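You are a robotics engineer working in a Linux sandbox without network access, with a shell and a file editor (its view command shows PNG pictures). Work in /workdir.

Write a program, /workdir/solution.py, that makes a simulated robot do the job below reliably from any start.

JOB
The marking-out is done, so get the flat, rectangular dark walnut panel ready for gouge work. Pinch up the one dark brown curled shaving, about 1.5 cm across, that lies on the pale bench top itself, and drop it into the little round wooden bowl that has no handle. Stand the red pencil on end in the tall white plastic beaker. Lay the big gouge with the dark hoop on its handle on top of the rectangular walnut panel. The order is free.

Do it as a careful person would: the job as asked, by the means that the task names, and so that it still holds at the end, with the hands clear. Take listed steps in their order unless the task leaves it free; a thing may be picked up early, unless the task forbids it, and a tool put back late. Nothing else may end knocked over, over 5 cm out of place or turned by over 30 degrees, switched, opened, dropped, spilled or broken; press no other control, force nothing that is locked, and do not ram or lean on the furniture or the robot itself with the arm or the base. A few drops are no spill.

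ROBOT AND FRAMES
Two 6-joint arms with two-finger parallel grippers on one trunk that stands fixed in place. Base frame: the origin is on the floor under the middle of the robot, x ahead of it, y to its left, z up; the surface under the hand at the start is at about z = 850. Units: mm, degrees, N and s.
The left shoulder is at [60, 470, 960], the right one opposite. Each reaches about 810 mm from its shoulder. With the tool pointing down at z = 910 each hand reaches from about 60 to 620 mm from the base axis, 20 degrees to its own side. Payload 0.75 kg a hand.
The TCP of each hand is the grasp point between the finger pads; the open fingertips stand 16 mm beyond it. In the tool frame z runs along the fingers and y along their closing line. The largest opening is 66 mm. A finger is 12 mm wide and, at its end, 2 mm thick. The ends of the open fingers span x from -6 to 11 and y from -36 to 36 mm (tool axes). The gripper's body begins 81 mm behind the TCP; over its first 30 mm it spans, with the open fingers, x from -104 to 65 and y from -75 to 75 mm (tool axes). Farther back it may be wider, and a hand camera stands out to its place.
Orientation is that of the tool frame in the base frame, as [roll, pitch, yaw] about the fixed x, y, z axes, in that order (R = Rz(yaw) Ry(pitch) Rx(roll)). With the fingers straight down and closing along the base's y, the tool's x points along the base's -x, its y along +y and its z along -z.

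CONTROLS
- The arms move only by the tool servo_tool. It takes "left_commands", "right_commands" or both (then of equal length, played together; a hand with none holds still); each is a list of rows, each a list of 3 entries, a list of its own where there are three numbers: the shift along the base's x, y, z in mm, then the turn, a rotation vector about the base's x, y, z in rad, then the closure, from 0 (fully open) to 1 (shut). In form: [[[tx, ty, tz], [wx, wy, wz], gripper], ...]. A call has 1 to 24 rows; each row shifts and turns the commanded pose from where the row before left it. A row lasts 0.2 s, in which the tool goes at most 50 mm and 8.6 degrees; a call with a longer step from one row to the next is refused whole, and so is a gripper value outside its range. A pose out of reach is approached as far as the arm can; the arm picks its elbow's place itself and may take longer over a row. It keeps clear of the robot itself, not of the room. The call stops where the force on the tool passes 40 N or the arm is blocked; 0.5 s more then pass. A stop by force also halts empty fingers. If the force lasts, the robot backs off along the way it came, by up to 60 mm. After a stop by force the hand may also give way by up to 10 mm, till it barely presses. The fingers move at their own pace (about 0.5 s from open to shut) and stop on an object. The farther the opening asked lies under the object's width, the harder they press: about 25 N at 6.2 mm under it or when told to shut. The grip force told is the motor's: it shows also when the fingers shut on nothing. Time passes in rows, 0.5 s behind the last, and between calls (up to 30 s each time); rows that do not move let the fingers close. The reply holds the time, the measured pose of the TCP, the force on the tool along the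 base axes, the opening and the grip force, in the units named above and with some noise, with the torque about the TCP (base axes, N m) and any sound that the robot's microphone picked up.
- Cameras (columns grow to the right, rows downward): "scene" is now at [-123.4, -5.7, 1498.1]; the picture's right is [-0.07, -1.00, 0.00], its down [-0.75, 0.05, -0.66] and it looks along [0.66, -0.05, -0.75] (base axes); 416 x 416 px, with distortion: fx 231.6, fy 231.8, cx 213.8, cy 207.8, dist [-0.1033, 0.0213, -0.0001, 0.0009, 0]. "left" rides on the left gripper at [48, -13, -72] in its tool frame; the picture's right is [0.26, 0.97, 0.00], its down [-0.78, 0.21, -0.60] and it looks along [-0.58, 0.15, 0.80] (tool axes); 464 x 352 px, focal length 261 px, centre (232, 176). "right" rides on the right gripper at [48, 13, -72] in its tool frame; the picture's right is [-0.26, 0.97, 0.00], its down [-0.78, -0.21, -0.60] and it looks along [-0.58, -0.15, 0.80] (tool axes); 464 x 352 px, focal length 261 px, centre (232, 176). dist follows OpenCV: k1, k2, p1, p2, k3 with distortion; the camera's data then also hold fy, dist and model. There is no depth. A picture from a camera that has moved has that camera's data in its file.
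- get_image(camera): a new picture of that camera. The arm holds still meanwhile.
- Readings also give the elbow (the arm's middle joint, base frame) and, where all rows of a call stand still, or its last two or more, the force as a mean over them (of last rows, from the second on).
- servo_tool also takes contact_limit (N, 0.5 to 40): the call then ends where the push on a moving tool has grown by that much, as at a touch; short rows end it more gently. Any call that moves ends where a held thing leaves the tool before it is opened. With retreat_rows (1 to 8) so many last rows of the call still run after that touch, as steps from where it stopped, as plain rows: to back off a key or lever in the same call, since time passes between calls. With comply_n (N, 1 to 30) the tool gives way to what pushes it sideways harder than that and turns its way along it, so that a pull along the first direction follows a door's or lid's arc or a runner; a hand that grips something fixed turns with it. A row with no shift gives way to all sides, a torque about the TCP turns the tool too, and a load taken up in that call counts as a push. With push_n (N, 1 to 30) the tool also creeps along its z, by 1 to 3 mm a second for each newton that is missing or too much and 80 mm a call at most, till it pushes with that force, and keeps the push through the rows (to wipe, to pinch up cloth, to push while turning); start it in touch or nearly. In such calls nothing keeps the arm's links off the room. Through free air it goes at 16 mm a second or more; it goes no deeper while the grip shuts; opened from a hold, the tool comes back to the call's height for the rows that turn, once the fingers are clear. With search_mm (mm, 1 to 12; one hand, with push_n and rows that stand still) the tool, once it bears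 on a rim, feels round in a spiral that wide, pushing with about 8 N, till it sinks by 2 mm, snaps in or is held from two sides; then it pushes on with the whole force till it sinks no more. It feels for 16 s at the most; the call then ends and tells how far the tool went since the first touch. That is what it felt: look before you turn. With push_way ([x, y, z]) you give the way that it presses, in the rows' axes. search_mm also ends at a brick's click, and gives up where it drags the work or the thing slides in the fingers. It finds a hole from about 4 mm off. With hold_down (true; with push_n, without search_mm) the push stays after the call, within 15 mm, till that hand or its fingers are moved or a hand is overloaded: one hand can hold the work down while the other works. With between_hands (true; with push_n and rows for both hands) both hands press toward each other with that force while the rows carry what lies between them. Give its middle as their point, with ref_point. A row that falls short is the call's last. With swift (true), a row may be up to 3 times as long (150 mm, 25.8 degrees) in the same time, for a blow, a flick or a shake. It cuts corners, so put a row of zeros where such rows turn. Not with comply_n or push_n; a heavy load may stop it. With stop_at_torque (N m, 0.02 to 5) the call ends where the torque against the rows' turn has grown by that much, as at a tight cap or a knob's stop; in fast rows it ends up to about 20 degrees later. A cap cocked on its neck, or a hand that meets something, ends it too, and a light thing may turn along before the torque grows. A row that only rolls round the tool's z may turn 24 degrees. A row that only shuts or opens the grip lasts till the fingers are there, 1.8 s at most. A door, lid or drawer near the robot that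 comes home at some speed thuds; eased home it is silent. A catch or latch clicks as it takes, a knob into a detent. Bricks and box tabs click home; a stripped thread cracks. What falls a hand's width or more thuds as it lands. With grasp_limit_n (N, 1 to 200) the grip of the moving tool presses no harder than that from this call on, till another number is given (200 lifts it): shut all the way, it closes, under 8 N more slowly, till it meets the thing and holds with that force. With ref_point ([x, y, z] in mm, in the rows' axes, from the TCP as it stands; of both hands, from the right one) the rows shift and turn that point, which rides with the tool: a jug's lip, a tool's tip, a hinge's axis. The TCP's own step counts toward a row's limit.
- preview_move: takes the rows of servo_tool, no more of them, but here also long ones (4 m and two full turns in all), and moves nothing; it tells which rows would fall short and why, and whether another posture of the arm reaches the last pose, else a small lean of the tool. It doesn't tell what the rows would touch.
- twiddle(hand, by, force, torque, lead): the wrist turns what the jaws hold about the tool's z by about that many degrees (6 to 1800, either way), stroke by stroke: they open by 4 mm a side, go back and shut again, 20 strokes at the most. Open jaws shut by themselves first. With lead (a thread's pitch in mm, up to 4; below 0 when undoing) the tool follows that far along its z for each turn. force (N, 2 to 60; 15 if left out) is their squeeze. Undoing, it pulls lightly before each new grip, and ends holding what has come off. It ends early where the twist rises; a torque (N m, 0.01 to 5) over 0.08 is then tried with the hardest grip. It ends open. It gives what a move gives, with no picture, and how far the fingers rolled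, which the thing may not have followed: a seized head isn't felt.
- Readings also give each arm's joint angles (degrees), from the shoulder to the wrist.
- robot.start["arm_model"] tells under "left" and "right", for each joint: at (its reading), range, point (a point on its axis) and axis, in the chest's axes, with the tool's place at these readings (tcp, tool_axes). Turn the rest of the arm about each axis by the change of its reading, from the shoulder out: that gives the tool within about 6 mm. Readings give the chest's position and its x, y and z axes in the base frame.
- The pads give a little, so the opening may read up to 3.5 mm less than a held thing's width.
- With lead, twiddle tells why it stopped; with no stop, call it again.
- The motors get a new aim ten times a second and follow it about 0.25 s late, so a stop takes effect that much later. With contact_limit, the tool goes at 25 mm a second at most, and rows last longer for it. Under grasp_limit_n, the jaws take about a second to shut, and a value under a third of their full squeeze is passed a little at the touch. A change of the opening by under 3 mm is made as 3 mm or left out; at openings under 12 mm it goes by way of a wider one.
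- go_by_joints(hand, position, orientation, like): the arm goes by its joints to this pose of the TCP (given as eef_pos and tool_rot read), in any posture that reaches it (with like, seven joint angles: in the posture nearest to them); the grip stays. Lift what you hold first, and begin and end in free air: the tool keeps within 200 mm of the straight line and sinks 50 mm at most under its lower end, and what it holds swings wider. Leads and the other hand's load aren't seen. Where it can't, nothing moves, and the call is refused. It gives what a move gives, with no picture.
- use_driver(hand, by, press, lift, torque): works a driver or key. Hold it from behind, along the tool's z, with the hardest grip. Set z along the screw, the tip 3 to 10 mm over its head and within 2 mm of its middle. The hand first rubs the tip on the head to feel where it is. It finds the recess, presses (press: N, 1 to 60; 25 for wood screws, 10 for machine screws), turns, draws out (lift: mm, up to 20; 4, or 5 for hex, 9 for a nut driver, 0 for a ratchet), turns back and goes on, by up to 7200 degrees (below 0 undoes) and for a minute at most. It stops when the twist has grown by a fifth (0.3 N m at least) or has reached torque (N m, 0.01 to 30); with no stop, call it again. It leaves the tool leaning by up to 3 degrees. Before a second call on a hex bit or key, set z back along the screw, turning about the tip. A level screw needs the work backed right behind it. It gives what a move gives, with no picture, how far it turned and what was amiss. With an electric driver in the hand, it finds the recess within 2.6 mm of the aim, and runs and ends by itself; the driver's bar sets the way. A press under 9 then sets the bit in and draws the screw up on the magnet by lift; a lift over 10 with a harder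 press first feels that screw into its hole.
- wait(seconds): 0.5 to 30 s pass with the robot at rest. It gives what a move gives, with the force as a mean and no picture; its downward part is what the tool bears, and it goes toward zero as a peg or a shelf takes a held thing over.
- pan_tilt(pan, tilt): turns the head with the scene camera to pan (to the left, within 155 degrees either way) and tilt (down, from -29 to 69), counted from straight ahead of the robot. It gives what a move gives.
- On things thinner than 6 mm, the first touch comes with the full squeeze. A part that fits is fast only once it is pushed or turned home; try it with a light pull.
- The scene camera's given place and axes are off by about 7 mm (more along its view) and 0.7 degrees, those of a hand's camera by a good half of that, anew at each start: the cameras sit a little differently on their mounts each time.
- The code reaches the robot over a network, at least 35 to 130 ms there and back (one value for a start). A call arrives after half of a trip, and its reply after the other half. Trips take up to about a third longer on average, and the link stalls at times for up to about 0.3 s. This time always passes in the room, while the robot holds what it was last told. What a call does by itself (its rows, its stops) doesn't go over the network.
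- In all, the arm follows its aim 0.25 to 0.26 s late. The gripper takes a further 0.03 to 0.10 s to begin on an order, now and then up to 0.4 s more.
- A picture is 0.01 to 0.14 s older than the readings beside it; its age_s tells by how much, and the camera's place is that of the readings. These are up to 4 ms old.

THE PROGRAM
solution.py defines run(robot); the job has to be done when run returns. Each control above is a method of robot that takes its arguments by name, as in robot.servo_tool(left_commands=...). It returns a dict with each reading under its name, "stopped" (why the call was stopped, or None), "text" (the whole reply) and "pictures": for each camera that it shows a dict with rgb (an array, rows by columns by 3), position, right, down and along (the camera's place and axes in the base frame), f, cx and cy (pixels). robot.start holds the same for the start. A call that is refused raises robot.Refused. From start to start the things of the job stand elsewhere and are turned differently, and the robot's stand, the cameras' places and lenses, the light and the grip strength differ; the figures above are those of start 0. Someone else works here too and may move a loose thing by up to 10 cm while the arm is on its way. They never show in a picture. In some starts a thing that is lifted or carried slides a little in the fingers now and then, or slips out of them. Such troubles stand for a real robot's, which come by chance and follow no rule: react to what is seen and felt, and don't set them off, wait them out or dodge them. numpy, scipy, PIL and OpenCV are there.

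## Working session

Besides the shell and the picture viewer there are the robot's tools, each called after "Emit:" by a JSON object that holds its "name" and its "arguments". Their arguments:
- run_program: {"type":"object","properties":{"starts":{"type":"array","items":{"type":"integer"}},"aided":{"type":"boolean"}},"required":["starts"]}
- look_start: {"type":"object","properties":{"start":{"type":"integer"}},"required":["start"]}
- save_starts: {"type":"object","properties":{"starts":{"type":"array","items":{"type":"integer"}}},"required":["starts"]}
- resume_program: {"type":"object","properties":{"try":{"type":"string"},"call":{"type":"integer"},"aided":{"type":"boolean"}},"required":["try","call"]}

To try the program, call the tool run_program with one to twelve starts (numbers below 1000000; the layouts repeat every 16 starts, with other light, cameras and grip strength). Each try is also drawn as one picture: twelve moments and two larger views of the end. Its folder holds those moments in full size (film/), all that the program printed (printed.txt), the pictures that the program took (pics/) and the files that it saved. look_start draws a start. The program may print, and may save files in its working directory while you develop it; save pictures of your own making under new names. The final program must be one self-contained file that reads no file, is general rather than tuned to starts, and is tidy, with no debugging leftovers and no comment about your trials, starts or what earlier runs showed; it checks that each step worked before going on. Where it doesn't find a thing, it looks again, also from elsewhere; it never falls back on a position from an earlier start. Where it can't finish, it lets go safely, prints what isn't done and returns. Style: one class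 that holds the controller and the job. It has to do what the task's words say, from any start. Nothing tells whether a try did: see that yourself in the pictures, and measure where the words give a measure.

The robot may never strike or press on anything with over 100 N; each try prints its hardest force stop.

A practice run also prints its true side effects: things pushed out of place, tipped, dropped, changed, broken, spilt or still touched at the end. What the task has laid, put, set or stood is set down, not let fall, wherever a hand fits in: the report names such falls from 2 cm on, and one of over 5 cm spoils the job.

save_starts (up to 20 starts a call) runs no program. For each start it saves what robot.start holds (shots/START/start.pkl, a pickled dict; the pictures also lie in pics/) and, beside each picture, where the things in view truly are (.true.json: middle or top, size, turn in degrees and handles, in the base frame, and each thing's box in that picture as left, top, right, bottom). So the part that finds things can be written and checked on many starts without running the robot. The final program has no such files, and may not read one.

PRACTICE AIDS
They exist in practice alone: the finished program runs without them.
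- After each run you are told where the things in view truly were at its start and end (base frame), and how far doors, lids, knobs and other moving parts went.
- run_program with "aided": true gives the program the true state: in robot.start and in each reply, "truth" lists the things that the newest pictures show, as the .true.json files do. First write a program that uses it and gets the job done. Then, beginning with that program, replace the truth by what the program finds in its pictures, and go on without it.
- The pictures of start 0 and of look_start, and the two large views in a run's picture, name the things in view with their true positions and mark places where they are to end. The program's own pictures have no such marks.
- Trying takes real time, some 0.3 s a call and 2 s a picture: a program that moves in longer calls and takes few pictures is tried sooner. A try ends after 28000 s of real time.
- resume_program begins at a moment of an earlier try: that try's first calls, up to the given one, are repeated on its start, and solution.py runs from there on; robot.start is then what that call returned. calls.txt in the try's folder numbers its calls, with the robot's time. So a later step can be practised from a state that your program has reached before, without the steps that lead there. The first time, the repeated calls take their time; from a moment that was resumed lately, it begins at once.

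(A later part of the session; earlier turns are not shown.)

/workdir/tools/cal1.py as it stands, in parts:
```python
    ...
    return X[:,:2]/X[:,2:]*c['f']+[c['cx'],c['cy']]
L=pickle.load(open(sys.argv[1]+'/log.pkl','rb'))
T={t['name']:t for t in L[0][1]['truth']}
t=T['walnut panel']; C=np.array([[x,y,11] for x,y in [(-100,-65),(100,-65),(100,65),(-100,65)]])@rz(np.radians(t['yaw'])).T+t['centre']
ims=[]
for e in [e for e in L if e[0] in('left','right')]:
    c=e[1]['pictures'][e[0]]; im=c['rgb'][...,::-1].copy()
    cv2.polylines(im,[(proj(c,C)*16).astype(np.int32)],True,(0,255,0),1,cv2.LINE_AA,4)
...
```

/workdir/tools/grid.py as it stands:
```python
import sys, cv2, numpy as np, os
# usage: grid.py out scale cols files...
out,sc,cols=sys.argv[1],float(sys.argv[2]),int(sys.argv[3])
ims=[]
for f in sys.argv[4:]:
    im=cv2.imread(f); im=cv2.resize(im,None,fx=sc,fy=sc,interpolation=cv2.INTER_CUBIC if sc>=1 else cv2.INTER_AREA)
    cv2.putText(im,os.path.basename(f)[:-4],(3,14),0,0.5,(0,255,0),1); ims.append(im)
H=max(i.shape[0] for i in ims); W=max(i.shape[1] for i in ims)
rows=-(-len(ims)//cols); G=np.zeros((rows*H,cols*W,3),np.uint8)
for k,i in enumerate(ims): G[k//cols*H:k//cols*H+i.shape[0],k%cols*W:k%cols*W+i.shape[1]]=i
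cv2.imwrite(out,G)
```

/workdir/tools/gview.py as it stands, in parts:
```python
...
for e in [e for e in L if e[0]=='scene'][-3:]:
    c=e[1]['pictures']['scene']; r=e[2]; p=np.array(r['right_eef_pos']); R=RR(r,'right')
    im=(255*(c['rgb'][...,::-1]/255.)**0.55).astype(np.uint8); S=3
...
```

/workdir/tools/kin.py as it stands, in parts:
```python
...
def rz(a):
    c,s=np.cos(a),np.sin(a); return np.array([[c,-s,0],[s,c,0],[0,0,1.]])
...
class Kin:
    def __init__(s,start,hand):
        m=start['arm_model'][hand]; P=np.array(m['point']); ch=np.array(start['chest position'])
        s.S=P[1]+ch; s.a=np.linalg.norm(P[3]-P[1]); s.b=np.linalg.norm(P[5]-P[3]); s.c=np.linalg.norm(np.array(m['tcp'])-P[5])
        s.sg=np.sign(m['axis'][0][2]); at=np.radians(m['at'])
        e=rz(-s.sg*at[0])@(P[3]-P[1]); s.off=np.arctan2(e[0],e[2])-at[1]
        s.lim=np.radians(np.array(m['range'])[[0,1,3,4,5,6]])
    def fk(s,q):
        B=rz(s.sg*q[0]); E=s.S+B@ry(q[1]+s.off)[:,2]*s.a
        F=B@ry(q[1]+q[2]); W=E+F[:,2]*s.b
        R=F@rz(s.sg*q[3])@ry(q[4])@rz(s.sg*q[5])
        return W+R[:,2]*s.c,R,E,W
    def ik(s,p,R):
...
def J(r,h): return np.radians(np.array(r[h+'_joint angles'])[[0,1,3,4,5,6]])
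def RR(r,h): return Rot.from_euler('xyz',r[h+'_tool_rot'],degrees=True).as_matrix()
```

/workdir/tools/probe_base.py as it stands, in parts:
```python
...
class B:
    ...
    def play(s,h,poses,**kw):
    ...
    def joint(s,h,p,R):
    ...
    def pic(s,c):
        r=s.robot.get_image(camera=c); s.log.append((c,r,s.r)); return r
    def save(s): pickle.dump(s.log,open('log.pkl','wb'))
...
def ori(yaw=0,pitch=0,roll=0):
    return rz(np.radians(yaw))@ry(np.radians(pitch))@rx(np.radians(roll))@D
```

View /workdir/viz/a.png

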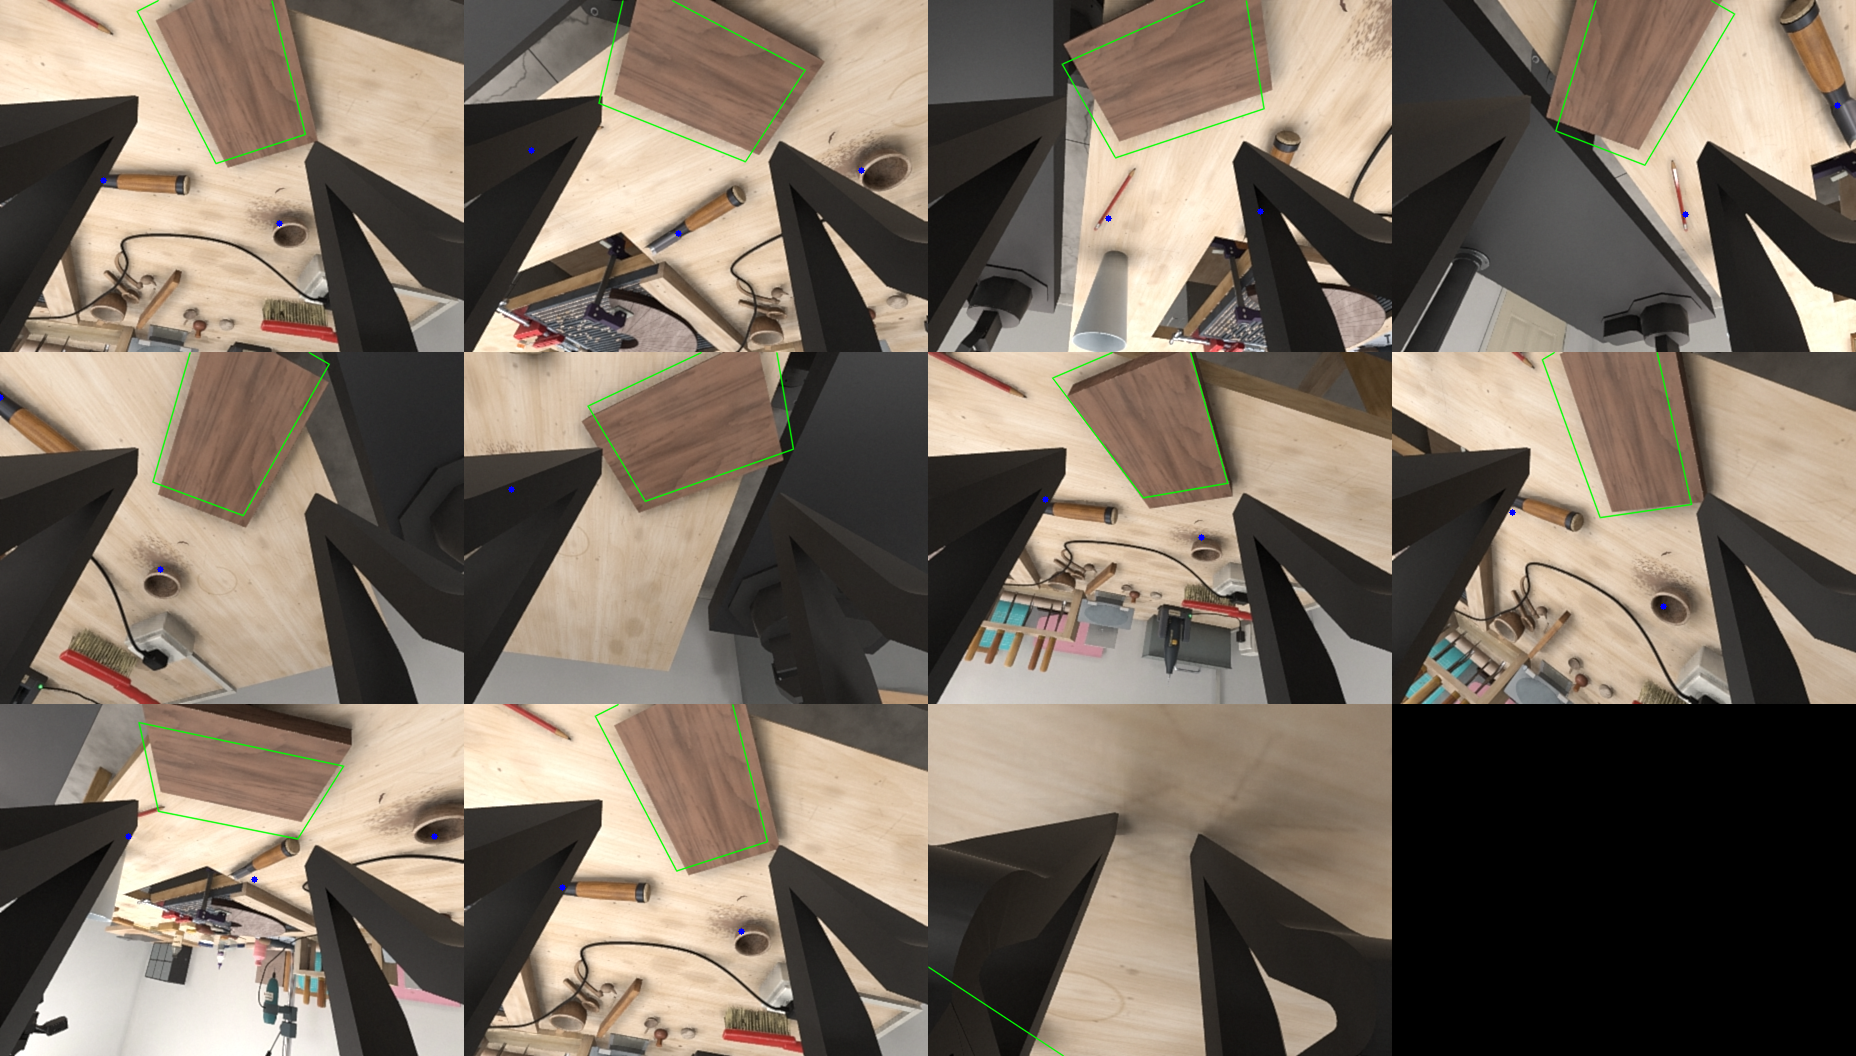

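```bash
cd /workdir && cat > tools/cal2.py <<'E'
import sys; sys.path.insert(0,'tools')
from kin import *
import pickle, cv2
from scipy.optimize import least_squares
from scipy.spatial import ConvexHull
np.set_printoptions(precision=1,suppress=True,linewidth=200)
def load(run,hand='left',n=99):
    L=pickle.load(open(run+'/log.pkl','rb'))
    T={t['name']:t for t in L[0][1]['truth']}
    t=T['walnut panel']
    box=np.array([[x,y,z] for x in(-100,100) for y in(-65,65) for z in(-11,11)])@rz(np.radians(t['yaw'])).T+t['centre']
    V=[]
    for e in [e for e in L if e[0]==hand][:n]:
        c=e[1]['pictures'][hand]; r=e[2]
        if r[hand+'_width']<60: continue
        V.append(dict(c=c,r=r,R=np.array([c['right'],c['down'],c['along']]).T,p=np.array(c['position'])))
    return L,box,V
def prj(R,p,c,P):
    X=(P-p)@R; return X[:,:2]/X[:,2:]*c['f']+[c['cx']-0.5,c['cy']-0.5]
def hd(U,pts):
    E=ConvexHull(U).equations; return (pts@E[:,:2].T+E[:,2]).max(1)
def edges(v,box):
    im=v['c']['rgb'].astype(np.float32); g=cv2.GaussianBlur(im,(0,0),0.7)
    U=prj(v['R'],v['p'],v['c'],box); m0=np.zeros(im.shape[:2],np.uint8); cv2.fillConvexPoly(m0,cv2.convexHull(U.astype(np.int32)),1)
    med=np.median(g[cv2.erode(m0,np.ones((25,25)))>0],0)
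    ch=lambda x:np.log(x[...,0]+3)-np.log(x[...,1]+3)
    m=((ch(g)>ch(med)*0.72)&(g[...,0]>45)).astype(np.uint8); m=cv2.morphologyEx(m,cv2.MORPH_OPEN,np.ones((3,3)))
    n,lab=cv2.connectedComponents(m); k=np.bincount(lab[(m0>0)&(m>0)]).argmax()
    C=max(cv2.findContours((lab==k).astype(np.uint8),cv2.RETR_EXTERNAL,cv2.CHAIN_APPROX_NONE)[0],key=len)[:,0]
    dark=cv2.dilate((g.max(2)<42).astype(np.uint8),np.ones((5,5)))
    ok=(C[:,0]>2)&(C[:,1]>2)&(C[:,0]<461)&(C[:,1]<349)&(dark[C[:,1],C[:,0]]==0)
    return C[ok][::3].astype(float)
def solve(run,hand='left'):
    L,box,V=load(run,hand); sift=cv2.SIFT_create(contrastThreshold=0.015)
    for v in V:
        v['e']=edges(v,box); g=cv2.cvtColor(v['c']['rgb'],cv2.COLOR_RGB2GRAY)
        m=cv2.erode((g>55).astype(np.uint8),np.ones((3,3)))
        fing=cv2.dilate(cv2.morphologyEx((np.max([w['c']['rgb'].max(2) for w in V],0)<90).astype(np.uint8),cv2.MORPH_OPEN,np.ones((3,3))),np.ones((13,13)))
        k,d=sift.detectAndCompute(cv2.resize(g,None,fx=2,fy=2,interpolation=cv2.INTER_CUBIC),cv2.resize(1-fing,None,fx=2,fy=2)); v['k']=(np.array([x.pt for x in k])-0.75)/2; v['d']=d
        c=v['c']; v['ray']=np.c_[(v['k']-[c['cx']-.5,c['cy']-.5])/c['f'],np.ones(len(k))]
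    M=[]
    for i in range(len(V)):
        for j in range(i):
            mm=[(a.queryIdx,a.trainIdx) for a,b in cv2.BFMatcher().knnMatch(V[i]['d'],V[j]['d'],k=2) if a.distance<0.7*b.distance]
            if len(mm)<12: continue
            mm=np.array(mm); A=V[i]['ray'][mm[:,0]]; Bq=V[j]['ray'][mm[:,1]]
            E,inl=cv2.findEssentialMat(A[:,:2],Bq[:,:2],np.eye(3),cv2.RANSAC,0.999,1/260)
            inl=inl[:,0]>0
            if inl.sum()>=10 and np.linalg.norm(V[i]['p']-V[j]['p'])>25: M.append((i,j,A[inl][:60],Bq[inl][:60]))
    def poses(x): return [(Rot.from_rotvec(np.radians(x[6*i+3:6*i+6])).as_matrix()@v['R'],v['p']+x[6*i:6*i+3]) for i,v in enumerate(V)]
    def res(x):
        P=poses(x); o=[x/np.tile([40,40,40,10,10,10],len(V))]
        for v,(R,p) in zip(V,P): o.append((hd(prj(R,p,v['c'],box),v['e'])+0.5)*0.5)
        for i,j,A,Bq in M:
            a=A@P[i][0].T; b=Bq@P[j][0].T; t=P[i][1]-P[j][1]; t=t/np.linalg.norm(t)
            na=np.cross(t,a); nb=np.cross(t,b); o.append(260*(na*b).sum(1)/np.sqrt((na**2).sum(1)+(nb**2).sum(1))*1.5)
        return np.concatenate(o)
    x=np.zeros(6*len(V))
    for fs in (5,1,0.5): x=least_squares(res,x,loss='soft_l1' if fs>1 else 'cauchy',f_scale=fs,max_nfev=15).x
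    print(run,len(M),'median res',np.median(np.abs(res(x))))
    out=[]
    for v,(R,p) in zip(V,poses(x)):
        r=v['r']; Rt=RR(r,hand); pt=np.array(r[hand+'_eef_pos']); dR=R@v['R'].T
        ptrue=p+dR@(pt-v['p']); w=np.degrees(Rot.from_matrix(dR).as_rotvec())
        print(np.degrees(J(r,hand)),'dTCP',ptrue-pt,'tool',Rt.T@(ptrue-pt),'rot',w,'tool',Rt.T@w)
        out.append((r,ptrue,dR@Rt))
    return L[0][1],out
if __name__=='__main__':
    for run in sys.argv[2:]:
        pickle.dump(solve(run,sys.argv[1]),open(run+'/true_%s.pkl'%sys.argv[1],'wb'))
E
time python3 tools/cal2.py left runs/004_start0 runs/004_start2 runs/004_start5
```

```text
runs/004_start0 44 median res 0.1962522325658682
[52.4 -0.3 80.3  0.  99.4 52.1] dTCP [-5.4 -5.5  0.2] tool [ 5.4 -5.5 -0.2] rot [-3.  -0.5 -0.5] tool [ 3.  -0.5  0.4]
[48.1 -2.6 85.3  0.6 98.7  3.5] dTCP [-3.4 -7.   0.2] tool [-2.5 -7.4 -0.2] rot [-3.2 -0.6 -0.3] tool [ 1.9 -2.7  0.4]
[ 42.5  -2.6  84.8   0.8  99.2 -47.3] dTCP [-2.1 -8.6  1.2] tool [-8.6 -2.2 -1.2] rot [-3.2 -0.5 -0.3] tool [-0.5 -3.2  0.4]
[ 40.    2.7  77.9   0.5 100.9 -95. ] dTCP [-3.  -9.7  0.5] tool [-8.9  4.7 -0.5] rot [-3.  -0.4 -0.4] tool [-2.4 -1.8  0.4]
[ 52.5   6.5  73.   -0.4 100.7  97.4] dTCP [-7.4 -5.4 -0.3] tool [9.1 1.4 0.3] rot [-2.8 -0.5 -0.6] tool [2.3 1.6 0.5]
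[ 49.8  12.2  65.5  -0.7 103.1 139.1] dTCP [-9.9 -6.3 -0. ] tool [ 6.4  9.9 -0.1] rot [-2.6 -0.8 -0.7] tool [0.9 2.6 0.7]
[ 83.1 -13.2 107.5 -24.9  84.1  85.4] dTCP [-10.6  -4.7  -2.3] tool [10.5 -4.7 -2.4] rot [-2.1  1.1 -0.8] tool [ 2.2  1.1 -0.1]
[ 22.9 -22.5 111.   23.1  82.3  22.2] dTCP [-0.6 -3.2  3.5] tool [ 0.6 -4.3 -1.9] rot [-2.8 -2.1  0.8] tool [ 2.8 -2.2  0.2]
[ 22.4 -43.5 131.7  20.   69.5 -40.7] dTCP [ 1.2 -2.7  7. ] tool [-6.  -0.5 -4.6] rot [-3.  -1.7  0.5] tool [-0.2 -3.5 -0.3]
[51.9 -0.9 82.7  0.3 97.9 51.8] dTCP [-5.5 -5.7  0.2] tool [ 5.5 -5.8 -0.2] rot [-3.  -0.5 -0.5] tool [ 3.  -0.5  0.5]
runs/004_start2 9 median res 0.1478580226247601
[ 48.7  29.2  38.4   0.9 113.    4.4] dTCP [-2.6 -0.7  1.5] tool [ 1.4 -2.3 -1.4] rot [-0.1 -1.  -1. ] tool [-0.7 -0.7  1. ]
[ 44.8  32.2  33.2   1.1 115.9 -44.4] dTCP [-3.5 -2.4  1.9] tool [-2.4 -3.5 -1.8] rot [-0.5 -0.3 -1. ] tool [-0.3 -0.5  1. ]
[ 72.3  11.2  79.9 -23.6  82.8  73.1] dTCP [2.2 1.8 3.9] tool [-3.6  2.  -2.6] rot [ 0.8 -0.8 -1.1] tool [-0.3 -0.8  1.3]
[33.5  3.  86.  20.7 78.8 31.8] dTCP [-0.3 -0.7 -0.3] tool [ 0.3 -0.5  0.5] rot [ 0.7 -1.7 -1.3] tool [-0.7 -1.   1.9]
[ 36.5 -15.8 113.6  15.1  56.8 -28.5] dTCP [-0.1 -0.7  3.1] tool [-2.  -0.6 -2.4] rot [-0.3 -0.9 -1.4] tool [ 0.2 -0.7  1.5]
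runs/004_start5 44 median res 0.16269056550849556
[ 56.6  12.4  63.9   0.  103.2  56.3] dTCP [-5.8  0.4 -2.1] tool [5.8 0.4 2.1] rot [-1.   1.3 -0.2] tool [1.1 1.3 0.2]
[ 53.5   9.7  70.4   0.4 101.7   8.8] dTCP [-5.3  2.8 -2.2] tool [ 5.7 -1.7  2.4] rot [-1.1  1.2 -0.1] tool [1.6 0.1 0.1]
[ 48.8   9.6  70.3   0.8 101.9 -40.8] dTCP [-2.9  4.2 -2.3] tool [ 4.2 -2.8  2.4] rot [-1.4  1.  -0.1] tool [ 1.  -1.4  0.1]
[ 46.1  14.7  61.6   0.5 104.9 -88.7] dTCP [-0.4  3.6 -1.8] tool [ 2.2 -2.8  1.8] rot [-1.4  0.8 -0.2] tool [-0.4 -1.6  0.2]
[ 56.7  21.3  51.5  -0.6 107.3 101.2] dTCP [-3.3 -1.9 -1.6] tool [3.7 1.  1.6] rot [-1.   1.4 -0.3] tool [-0.3  1.8  0.3]
[ 54.   29.1  38.9  -0.6 112.7 143.1] dTCP [ 0.6 -2.6 -2.1] tool [ 2.7 -0.6  2.1] rot [-1.1  1.5 -0.4] tool [-1.5  1.2  0.4]
[ 82.7   0.2  93.3 -24.9  84.8  84.8] dTCP [-4.5  2.1 -7.3] tool [7.2 2.  4.7] rot [0.  1.7 0.5] tool [-0.2  1.7 -0.4]
[ 35.4 -13.8 104.2  20.5  76.5  33.2] dTCP [-5.2 -2.   0.3] tool [ 5.2 -1.9  0.6] rot [-1.6  0.7  0.2] tool [ 1.6  0.6 -0.4]
[ 41.6 -33.3 126.5  11.7  59.6 -21.6] dTCP [-3.   1.3 -2.6] tool [ 3.6 -1.9  1. ] rot [-1.4  0.9  0.4] tool [ 1.1 -0.7 -1.1]
[ 56.8  12.6  64.5   0.2 102.4  56.6] dTCP [-6.   0.8 -2. ] tool [6.  0.8 1.9] rot [-1.1  1.3 -0.3] tool [1.1 1.3 0.3]
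real	0m17.072s
user	0m26.314s
sys	0m0.377s
```

```bash
cd /workdir && cat > tools/cal3.py <<'E'
import sys; sys.path.insert(0,'tools')
from kin import *
import pickle
from scipy.optimize import least_squares
np.set_printoptions(precision=1,suppress=True,linewidth=200)
h=sys.argv[1]
for run in sys.argv[2:]:
    st,out=pickle.load(open(run+'/true_%s.pkl'%h,'rb')); K=Kin(st,h)
    def res(x):
        o=[]
        for r,p,R in out:
            q=J(r,h); q=min(K.ik(r[h+'_eef_pos'],RR(r,h)),key=lambda a:np.abs(a-q).sum())
            P,Q,_,_=K.fk(q+np.radians(x[:6]))
            P=P+Q@x[6:9]; Q=Q@Rot.from_rotvec(np.radians(x[9:12])).as_matrix()
            o.append(np.r_[P-p,5*np.degrees(Rot.from_matrix(Q@R.T).as_rotvec())])
        return np.r_[np.concatenate(o),x[9:12]*2,x[6:9]*0.2,x[:6]*0.3]
    x=least_squares(res,np.zeros(12)).x
    print(run,'joint',x[:6],'mount',x[6:]); print(res(x)[:-12].reshape(-1,6)/[1,1,1,5,5,5])
E
python3 tools/cal3.py left runs/004_start0 runs/004_start2 runs/004_start5
```

```text
runs/004_start0 joint [ 0.5 -1.   1.1  1.7 -2.5  0.2] mount [-0.2  2.3 -0.6  0.1 -0.4 -0. ]
[[ 0.3 -0.1  1.2  0.  -0.  -0.1]
 [ 0.4  0.4  0.8 -0.1 -0.  -0.1]
 [ 0.4 -0.1 -0.2 -0.1 -0.1 -0.1]
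 [ 0.8 -1.   1.1 -0.1  0.1 -0.1]
 [ 0.4 -0.9  2.3  0.1 -0.   0. ]
 [ 2.5 -2.1  2.4  0.2  0.5  0.1]
 [ 2.5  2.7  0.2 -0.5 -0.  -0.4]
 [-0.2 -2.  -1.8  0.2  0.5  0.1]
 [ 0.6 -2.4 -4.8  0.1  0.3  0. ]
 [ 0.4  0.2  1.1  0.  -0.   0. ]]
runs/004_start2 joint [ 0.4 -0.4 -0.2 -0.4  0.7 -0.9] mount [-2.8  0.5  2.  -0.1 -0.8  0. ]
[[ 1.5  0.2  0.5 -0.1  0.1 -0.1]
 [ 0.3  0.6  0.1  0.  -0.  -0.2]
 [-0.7 -0.1 -0.3 -0.1 -0.4  0.1]
 [-0.2  0.5  1.1 -0.2  0.4  0.2]
 [-0.6 -1.9 -1.2  0.3 -0.2  0. ]]
runs/004_start5 joint [-0.7 -0.5  0.4  1.8 -0.1 -0.5] mount [ 3.8 -0.6  3.2 -0.1  0.   0. ]
[[ 0.3 -0.2  0.3  0.   0.  -0. ]
 [ 0.1  0.1  0.3 -0.   0.   0. ]
 [ 0.2  0.   0.3  0.   0.  -0. ]
 [ 0.9  0.  -0.2 -0.   0.2 -0. ]
 [-0.1 -0.2  0.   0.  -0.  -0. ]
 [-0.8 -0.1  0.7 -0.  -0.2 -0. ]
 [ 0.8  0.2  0.9 -0.1  0.1 -0.1]
 [-0.3 -0.6 -0.4  0.1  0.   0.1]
 [-0.5 -0.8 -1.4  0.1 -0.2  0.1]
 [ 0.4 -0.6  0.1  0.1  0.1  0.1]]
```

```bash
cd /workdir && cat tools/kin.py tools/probe_base.py > solution.py; cat >> solution.py <<'E'
def run(robot):
    b=B(robot)
    T={t['name']:t for t in robot.start['truth']}
    def look(h,pc,R,dist=330,up=True):
        c=np.array([48,-13 if h=='left' else 13,-72.]); d=np.array([-0.35,0.09 if h=='left' else -0.09,0.93])
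        p=np.array(pc)-R@(c+d*dist)
        if p[2]<900 or not b.K[h].ik(p,R): print('skip',pc); return
        b.joint(h,p,R); r=b.pic(h)
        for t in r['truth']: T[t['name']]=t
    look('left',[400,330,850],ori(0,20,0),300)
    look('left',[400,330,850],ori(-60,20,0),250)
    look('left',[400,330,850],ori(60,20,0),250)
    look('left',T['small wooden bowl']['centre'],ori(0,10,0),150)
    if 'curled shaving' in T:
        look('left',T['curled shaving']['centre'],ori(0,0,0),135)
        look('left',T['curled shaving']['centre'],ori(-80,0,0),135)
    look('left',[400,200,850],ori(0,20,0),300)
    g=np.array(T['hooped carving gouge']['centre'])
    look('left',g,ori(0,0,0),260)
    look('left',g,ori(0,-15,0),180)
    look('left',g,ori(-60,-20,0),170)
    look('left',[400,200,850],ori(0,20,0),300)
    p=np.array(T['pencil']['centre'])
    look('left',p,ori(0,20,0),200)
    look('left',[400,330,850],ori(0,20,0),300)
    b.joint('left',np.array([250,470,1150.]),ori())
    b.pic('scene')
    k=np.array(T['white plastic beaker']['centre'])
    look('right',k+[0,0,0],ori(0,20,0),330)
    look('right',k+[0,0,0],ori(60,0,0),330)
    look('right',k+[0,0,0],ori(60,-20,0),330)
    look('right',p,ori(60,0,0),360)
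    b.pic('scene')
    b.save()
E
```

```text
(no output)
```

Emit:
{"name": "run_program", "arguments": {"starts": [5], "aided": true}}

```text
start 5: the program ran to its end; ended at 32 s after 29 calls; force stops 0; side effects: none; picture: runs/005_start5/film.png
truly, at the start (base frame, mm): small wooden bowl middle [527.0, 409.0, 864.0], turned 173.0 degrees; pencil middle [359.0, -67.0, 854.0], turned -157.0 degrees; white plastic beaker middle [382.0, -195.0, 933.0], turned 25.0 degrees; hooped carving gouge middle [548.0, 48.0, 863.0], turned -90.0 degrees; walnut panel middle [332.0, 128.0, 861.0], turned 155.0 degrees
truly, at the end (base frame, mm): curled shaving middle [412.0, 400.0, 853.0], turned 172.0 degrees; small wooden bowl middle [527.0, 409.0, 864.0], turned 173.0 degrees; pencil middle [359.0, -67.0, 854.0], turned -157.0 degrees; white plastic beaker middle [382.0, -195.0, 933.0], turned 25.0 degrees; hooped carving gouge middle [548.0, 48.0, 863.0], turned -90.0 degrees; walnut panel middle [332.0, 128.0, 861.0], turned 155.0 degrees; one-hand bar clamp middle [631.0, -215.0, 789.0], turned 10.0 degrees
truly, parts that move: sliding clamp jaw slides from -88 (shut) to 85 (open) mm: -0.5 at the start, -0.5 to -0.5 on the way, -0.5 at the end; clamp release lever turns from 0 (shut) to 18 (open) degrees: -0 at the start, -0 to -0 on the way, -0 at the end
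skip [548.  48. 863.]
skip [548.  48. 863.]
skip [359. -67. 854.]
skip [ 382. -195.  933.]
```

```bash
cd /workdir && python3 tools/grid.py viz/a.png 1.05 4 $(ls runs/005_start5/pics/*_left.png runs/005_start5/pics/*_right.png | grep -v 000_ | head -16)
```

```text
(no output)
```

View /workdir/viz/a.png

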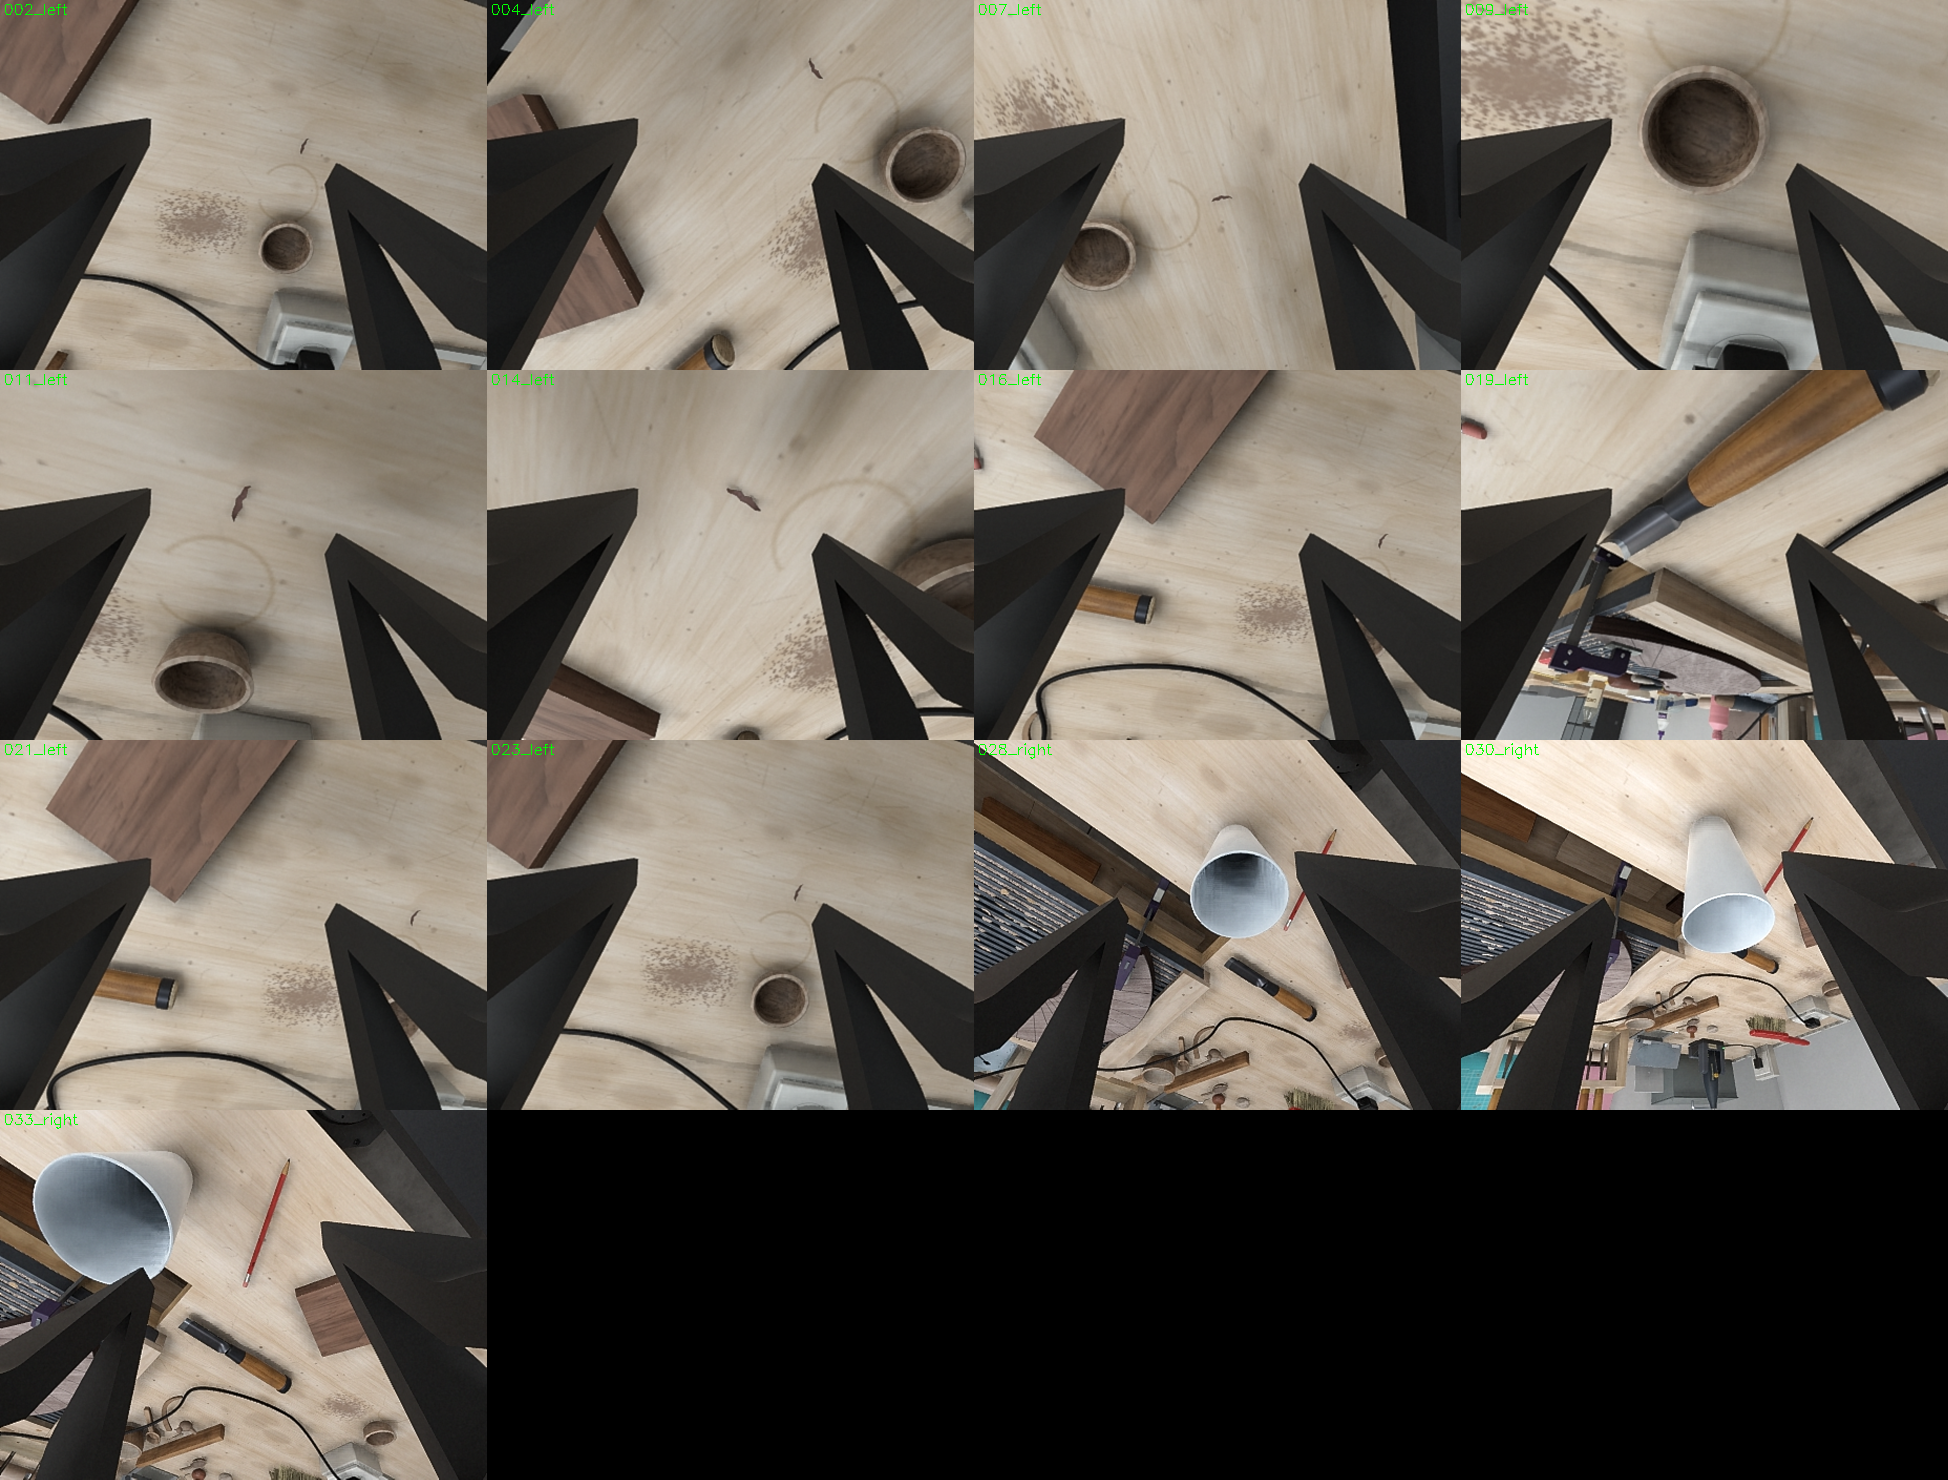

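```bash
cd /workdir && cat > tools/fric.py <<'E'
import sys; sys.path.insert(0,'tools')
from kin import *
import pickle
np.set_printoptions(precision=2,suppress=True,linewidth=200)
rows=[]
for run in ['004_start0','004_start2','004_start5','005_start5']:
    L=pickle.load(open(f'runs/{run}/log.pkl','rb')); st=L[0][1]; K={h:Kin(st,h) for h in('left','right')}
    prev={h:J(st,h) for h in K}
    for e in L:
        if e[0]!='move': continue
        _,r,h,p,R=e
        if r['stopped']: break
        q=J(r,h); near=lambda S:min(S,key=lambda a:np.abs(a-q).sum())
        qm=near(K[h].ik(r[h+'_eef_pos'],RR(r,h))); qc=near(K[h].ik(p,R))
        if p[2]>865: rows.append((np.degrees(qc-qm),np.degrees(qm-prev[h])))
        prev[h]=qm
E=np.array([r[0] for r in rows]); Dq=np.array([r[1] for r in rows])
for j in range(6):
    for nm,m in (('big+',Dq[:,j]>3),('big-',Dq[:,j]<-3),('sm+',(Dq[:,j]>0.15)&(Dq[:,j]<3)),('sm-',(Dq[:,j]<-0.15)&(Dq[:,j]>-3))):
        if m.sum(): print(j,nm,m.sum(),np.percentile(E[m,j],[10,50,90]),end=' | ')
    print()
E
python3 tools/fric.py
```

```text
0 big+ 17 [-0.15  0.1   0.93] | 0 big- 18 [-0.05  0.21  0.46] | 0 sm- 10 [-0.38  0.23  1.17] | 
1 big+ 20 [-0.31  0.91  1.65] | 1 big- 17 [-1.02 -0.7  -0.33] | 1 sm+ 39 [1.17 1.64 1.79] | 1 sm- 4 [-1.54 -1.24 -0.74] | 
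2 big+ 27 [-0.74  0.08  0.53] | 2 big- 14 [-2.53 -0.94  0.49] | 2 sm+ 33 [-0.46 -0.2   0.05] | 2 sm- 1 [-0.07 -0.07 -0.07] | 
3 big+ 8 [-0.03  0.1   0.56] | 3 big- 15 [-1.56 -0.76 -0.05] | 3 sm+ 10 [-1.09 -0.8  -0.39] | 3 sm- 6 [-0.7  -0.05  0.67] | 
4 big+ 8 [-1.25  0.77  1.35] | 4 big- 24 [-1.29 -0.48  0.02] | 4 sm+ 9 [-1.44 -0.72  0.59] | 4 sm- 45 [-1.09 -0.8  -0.5 ] | 
5 big+ 15 [0.01 0.34 1.  ] | 5 big- 27 [-0.37  0.    1.11] | 5 sm+ 2 [1.42 1.44 1.45] | 5 sm- 5 [0.55 1.39 1.59] | 
```

Emit:
{"name": "save_starts", "arguments": {"starts": [16,17,18,19,20,21,22,23,24,25,26,27,28,29,30,31,32,33,34,35]}}

```text
shots/16: start.pkl, pics/000_scene.true.json, pics/000_right.true.json, pics/000_left.true.json
shots/17: start.pkl, pics/000_scene.true.json, pics/000_right.true.json, pics/000_left.true.json
shots/18: start.pkl, pics/000_scene.true.json, pics/000_right.true.json, pics/000_left.true.json
shots/19: start.pkl, pics/000_scene.true.json, pics/000_right.true.json, pics/000_left.true.json
shots/20: start.pkl, pics/000_scene.true.json, pics/000_right.true.json, pics/000_left.true.json
shots/21: start.pkl, pics/000_scene.true.json, pics/000_right.true.json, pics/000_left.true.json
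shots/22: start.pkl, pics/000_scene.true.json, pics/000_right.true.json, pics/000_left.true.json
shots/23: start.pkl, pics/000_scene.true.json, pics/000_right.true.json, pics/000_left.true.json
shots/24: start.pkl, pics/000_scene.true.json, pics/000_right.true.json, pics/000_left.true.json
shots/25: start.pkl, pics/000_scene.true.json, pics/000_right.true.json, pics/000_left.true.json
shots/26: start.pkl, pics/000_scene.true.json, pics/000_right.true.json, pics/000_left.true.json
shots/27: start.pkl, pics/000_scene.true.json, pics/000_right.true.json, pics/000_left.true.json
shots/28: start.pkl, pics/000_scene.true.json, pics/000_right.true.json, pics/000_left.true.json
shots/29: start.pkl, pics/000_scene.true.json, pics/000_right.true.json, pics/000_left.true.json
shots/30: start.pkl, pics/000_scene.true.json, pics/000_right.true.json, pics/000_left.true.json
shots/31: start.pkl, pics/000_scene.true.json, pics/000_right.true.json, pics/000_left.true.json
shots/32: start.pkl, pics/000_scene.true.json, pics/000_right.true.json, pics/000_left.true.json
shots/33: start.pkl, pics/000_scene.true.json, pics/000_right.true.json, pics/000_left.true.json
shots/34: start.pkl, pics/000_scene.true.json, pics/000_right.true.json, pics/000_left.true.json
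shots/35: start.pkl, pics/000_scene.true.json, pics/000_right.true.json, pics/000_left.true.json
```

```bash
cd /workdir && cat tools/kin.py tools/probe_base.py > solution.py; cat >> solution.py <<'E'
def run(robot):
    b=B(robot); np.set_printoptions(precision=2,suppress=True,linewidth=200)
    h='left'; K=b.K[h]; out=[]
    for p,R in [([330,400,1000.],ori(0,0,0)),([560,120,1000.],ori(-90,-20,-20))]:
        b.joint(h,np.array(p),R)
        near=lambda S:min(S,key=lambda a:np.abs(a-J(b.r,h)).sum())
        q0=near(K.ik(*b.cmd[h]))
        seq=list(np.arange(1,7)*0.5)+list(3-np.arange(1,13)*0.5)+list(-3+np.arange(1,13)*0.5)+[-3,3,-3,0]
        for d in seq:
            qc=q0+np.radians(d)*np.array([1,-1,1,1,1,1])
            b.play(h,[K.fk(qc)[:2]])
            qm=near(K.ik(b.r[h+'_eef_pos'],RR(b.r,h)))
            out.append((d,np.degrees(qc-qm)*[1,-1,1,1,1,1],b.r[h+'_wrist_force']))
    pickle.dump(out,open('fr.pkl','wb'))
E
```

```text
(no output)
```

Emit:
{"name": "run_program", "arguments": {"starts": [1,18], "aided": true}}

```text
start 1: the program crashed; ended at 25 s after 32 calls; force stops 0; side effects: none; picture: runs/007_start1/film.png
truly, at the start (base frame, mm): small wooden bowl middle [537.0, 245.0, 864.0], turned 83.0 degrees; pencil middle [274.0, -10.0, 854.0], turned 67.0 degrees; white plastic beaker middle [413.0, -287.0, 933.0], turned 175.0 degrees; hooped carving gouge middle [545.0, -45.0, 863.0], turned 88.0 degrees; walnut panel middle [421.0, -11.0, 861.0], turned -100.0 degrees
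truly, at the end (base frame, mm): small wooden bowl middle [537.0, 245.0, 864.0], turned 83.0 degrees; pencil middle [274.0, -10.0, 854.0], turned 67.0 degrees; white plastic beaker middle [413.0, -287.0, 933.0], turned 175.0 degrees; hooped carving gouge middle [545.0, -45.0, 863.0], turned 88.0 degrees; walnut panel middle [421.0, -11.0, 861.0], turned -100.0 degrees; drill plug middle [650.0, 370.0, 905.0], turned 0.0 degrees
Traceback (most recent call last):
  File "solution.py", line 82, in run
    b.play(h,[K.fk(qc)[:2]])
    ~~~~~~^^^^^^^^^^^^^^^^^^
  File "solution.py", line 44, in play
    s.r=s.robot.servo_tool(**{h+'_commands':rows[i:i+24]},**kw)
        ~~~~~~~~~~~~~~~~~~^^^^^^^^^^^^^^^^^^^^^^^^^^^^^^^^^^^^^
Refused: row 1 steps farther than a row can; nothing moved

start 18: the program crashed; ended at 25 s after 32 calls; force stops 0; side effects: none; picture: runs/007_start18/film.png
truly, at the start (base frame, mm): small wooden bowl middle [609.0, 265.0, 864.0], turned 9.0 degrees; pencil middle [326.0, -116.0, 854.0], turned -78.0 degrees; white plastic beaker middle [402.0, -283.0, 933.0], turned -17.0 degrees; hooped carving gouge middle [544.0, 15.0, 863.0], turned -89.0 degrees; walnut panel middle [410.0, 87.0, 861.0], turned 96.0 degrees
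truly, at the end (base frame, mm): small wooden bowl middle [609.0, 265.0, 864.0], turned 9.0 degrees; pencil middle [326.0, -116.0, 854.0], turned -78.0 degrees; white plastic beaker middle [402.0, -283.0, 933.0], turned -17.0 degrees; hooped carving gouge middle [544.0, 15.0, 863.0], turned -89.0 degrees; walnut panel middle [410.0, 87.0, 861.0], turned 96.0 degrees; drill plug middle [700.0, 370.0, 905.0], turned 0.0 degrees
Traceback (most recent call last):
  File "solution.py", line 82, in run
    b.play(h,[K.fk(qc)[:2]])
    ~~~~~~^^^^^^^^^^^^^^^^^^
  File "solution.py", line 44, in play
    s.r=s.robot.servo_tool(**{h+'_commands':rows[i:i+24]},**kw)
        ~~~~~~~~~~~~~~~~~~^^^^^^^^^^^^^^^^^^^^^^^^^^^^^^^^^^^^^
Refused: row 1 steps farther than a row can; nothing moved
```

```bash
cd /workdir && python3 -c "
import pickle,numpy as np
np.set_printoptions(precision=2,suppress=True,linewidth=200)
A=pickle.load(open('runs/006_start1/fr.pkl','rb'));B=pickle.load(open('runs/006_start18/fr.pkl','rb'))
n=len(A)//2
for i in list(range(3,n)): print('%4.1f'%A[i][0],A[i][1],A[i+n][1],B[i][1])
"
```

```text
Traceback (most recent call last):
  File "<string>", line 4, in <module>
    A=pickle.load(open('runs/006_start1/fr.pkl','rb'));B=pickle.load(open('runs/006_start18/fr.pkl','rb'))
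                  ~~~~^^^^^^^^^^^^^^^^^^^^^^^^^^^^^^^
FileNotFoundError: [Errno 2] No such file or directory: 'runs/006_start1/fr.pkl'
```

```bash
cd /workdir && sed -i 's/b.play(h,\[K.fk(qc)\[:2\]\])/b.line(h,*K.fk(qc)[:2])/' solution.py
```

```text
(no output)
```

Emit:
{"name": "run_program", "arguments": {"starts": [1,18], "aided": true}}

```text
start 1: the program ran to its end; ended at 57 s after 69 calls; force stops 0; side effects: none; picture: runs/008_start1/film.png
truly, at the start (base frame, mm): small wooden bowl middle [537.0, 245.0, 864.0], turned 83.0 degrees; pencil middle [274.0, -10.0, 854.0], turned 67.0 degrees; white plastic beaker middle [413.0, -287.0, 933.0], turned 175.0 degrees; hooped carving gouge middle [545.0, -45.0, 863.0], turned 88.0 degrees; walnut panel middle [421.0, -11.0, 861.0], turned -100.0 degrees
truly, at the end (base frame, mm): small wooden bowl middle [537.0, 245.0, 864.0], turned 83.0 degrees; pencil middle [274.0, -10.0, 854.0], turned 67.0 degrees; white plastic beaker middle [413.0, -287.0, 933.0], turned 175.0 degrees; hooped carving gouge middle [545.0, -45.0, 863.0], turned 88.0 degrees; walnut panel middle [421.0, -11.0, 861.0], turned -100.0 degrees; drill plug middle [650.0, 370.0, 905.0], turned 0.0 degrees
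no ik left [ 560.  120. 1000.]

start 18: the program ran to its end; ended at 57 s after 69 calls; force stops 0; side effects: none; picture: runs/008_start18/film.png
truly, at the start (base frame, mm): small wooden bowl middle [609.0, 265.0, 864.0], turned 9.0 degrees; pencil middle [326.0, -116.0, 854.0], turned -78.0 degrees; white plastic beaker middle [402.0, -283.0, 933.0], turned -17.0 degrees; hooped carving gouge middle [544.0, 15.0, 863.0], turned -89.0 degrees; walnut panel middle [410.0, 87.0, 861.0], turned 96.0 degrees
truly, at the end (base frame, mm): small wooden bowl middle [609.0, 265.0, 864.0], turned 9.0 degrees; pencil middle [326.0, -116.0, 854.0], turned -78.0 degrees; white plastic beaker middle [402.0, -283.0, 933.0], turned -17.0 degrees; hooped carving gouge middle [544.0, 15.0, 863.0], turned -89.0 degrees; walnut panel middle [410.0, 87.0, 861.0], turned 96.0 degrees; drill plug middle [700.0, 370.0, 905.0], turned 0.0 degrees
no ik left [ 560.  120. 1000.]
```

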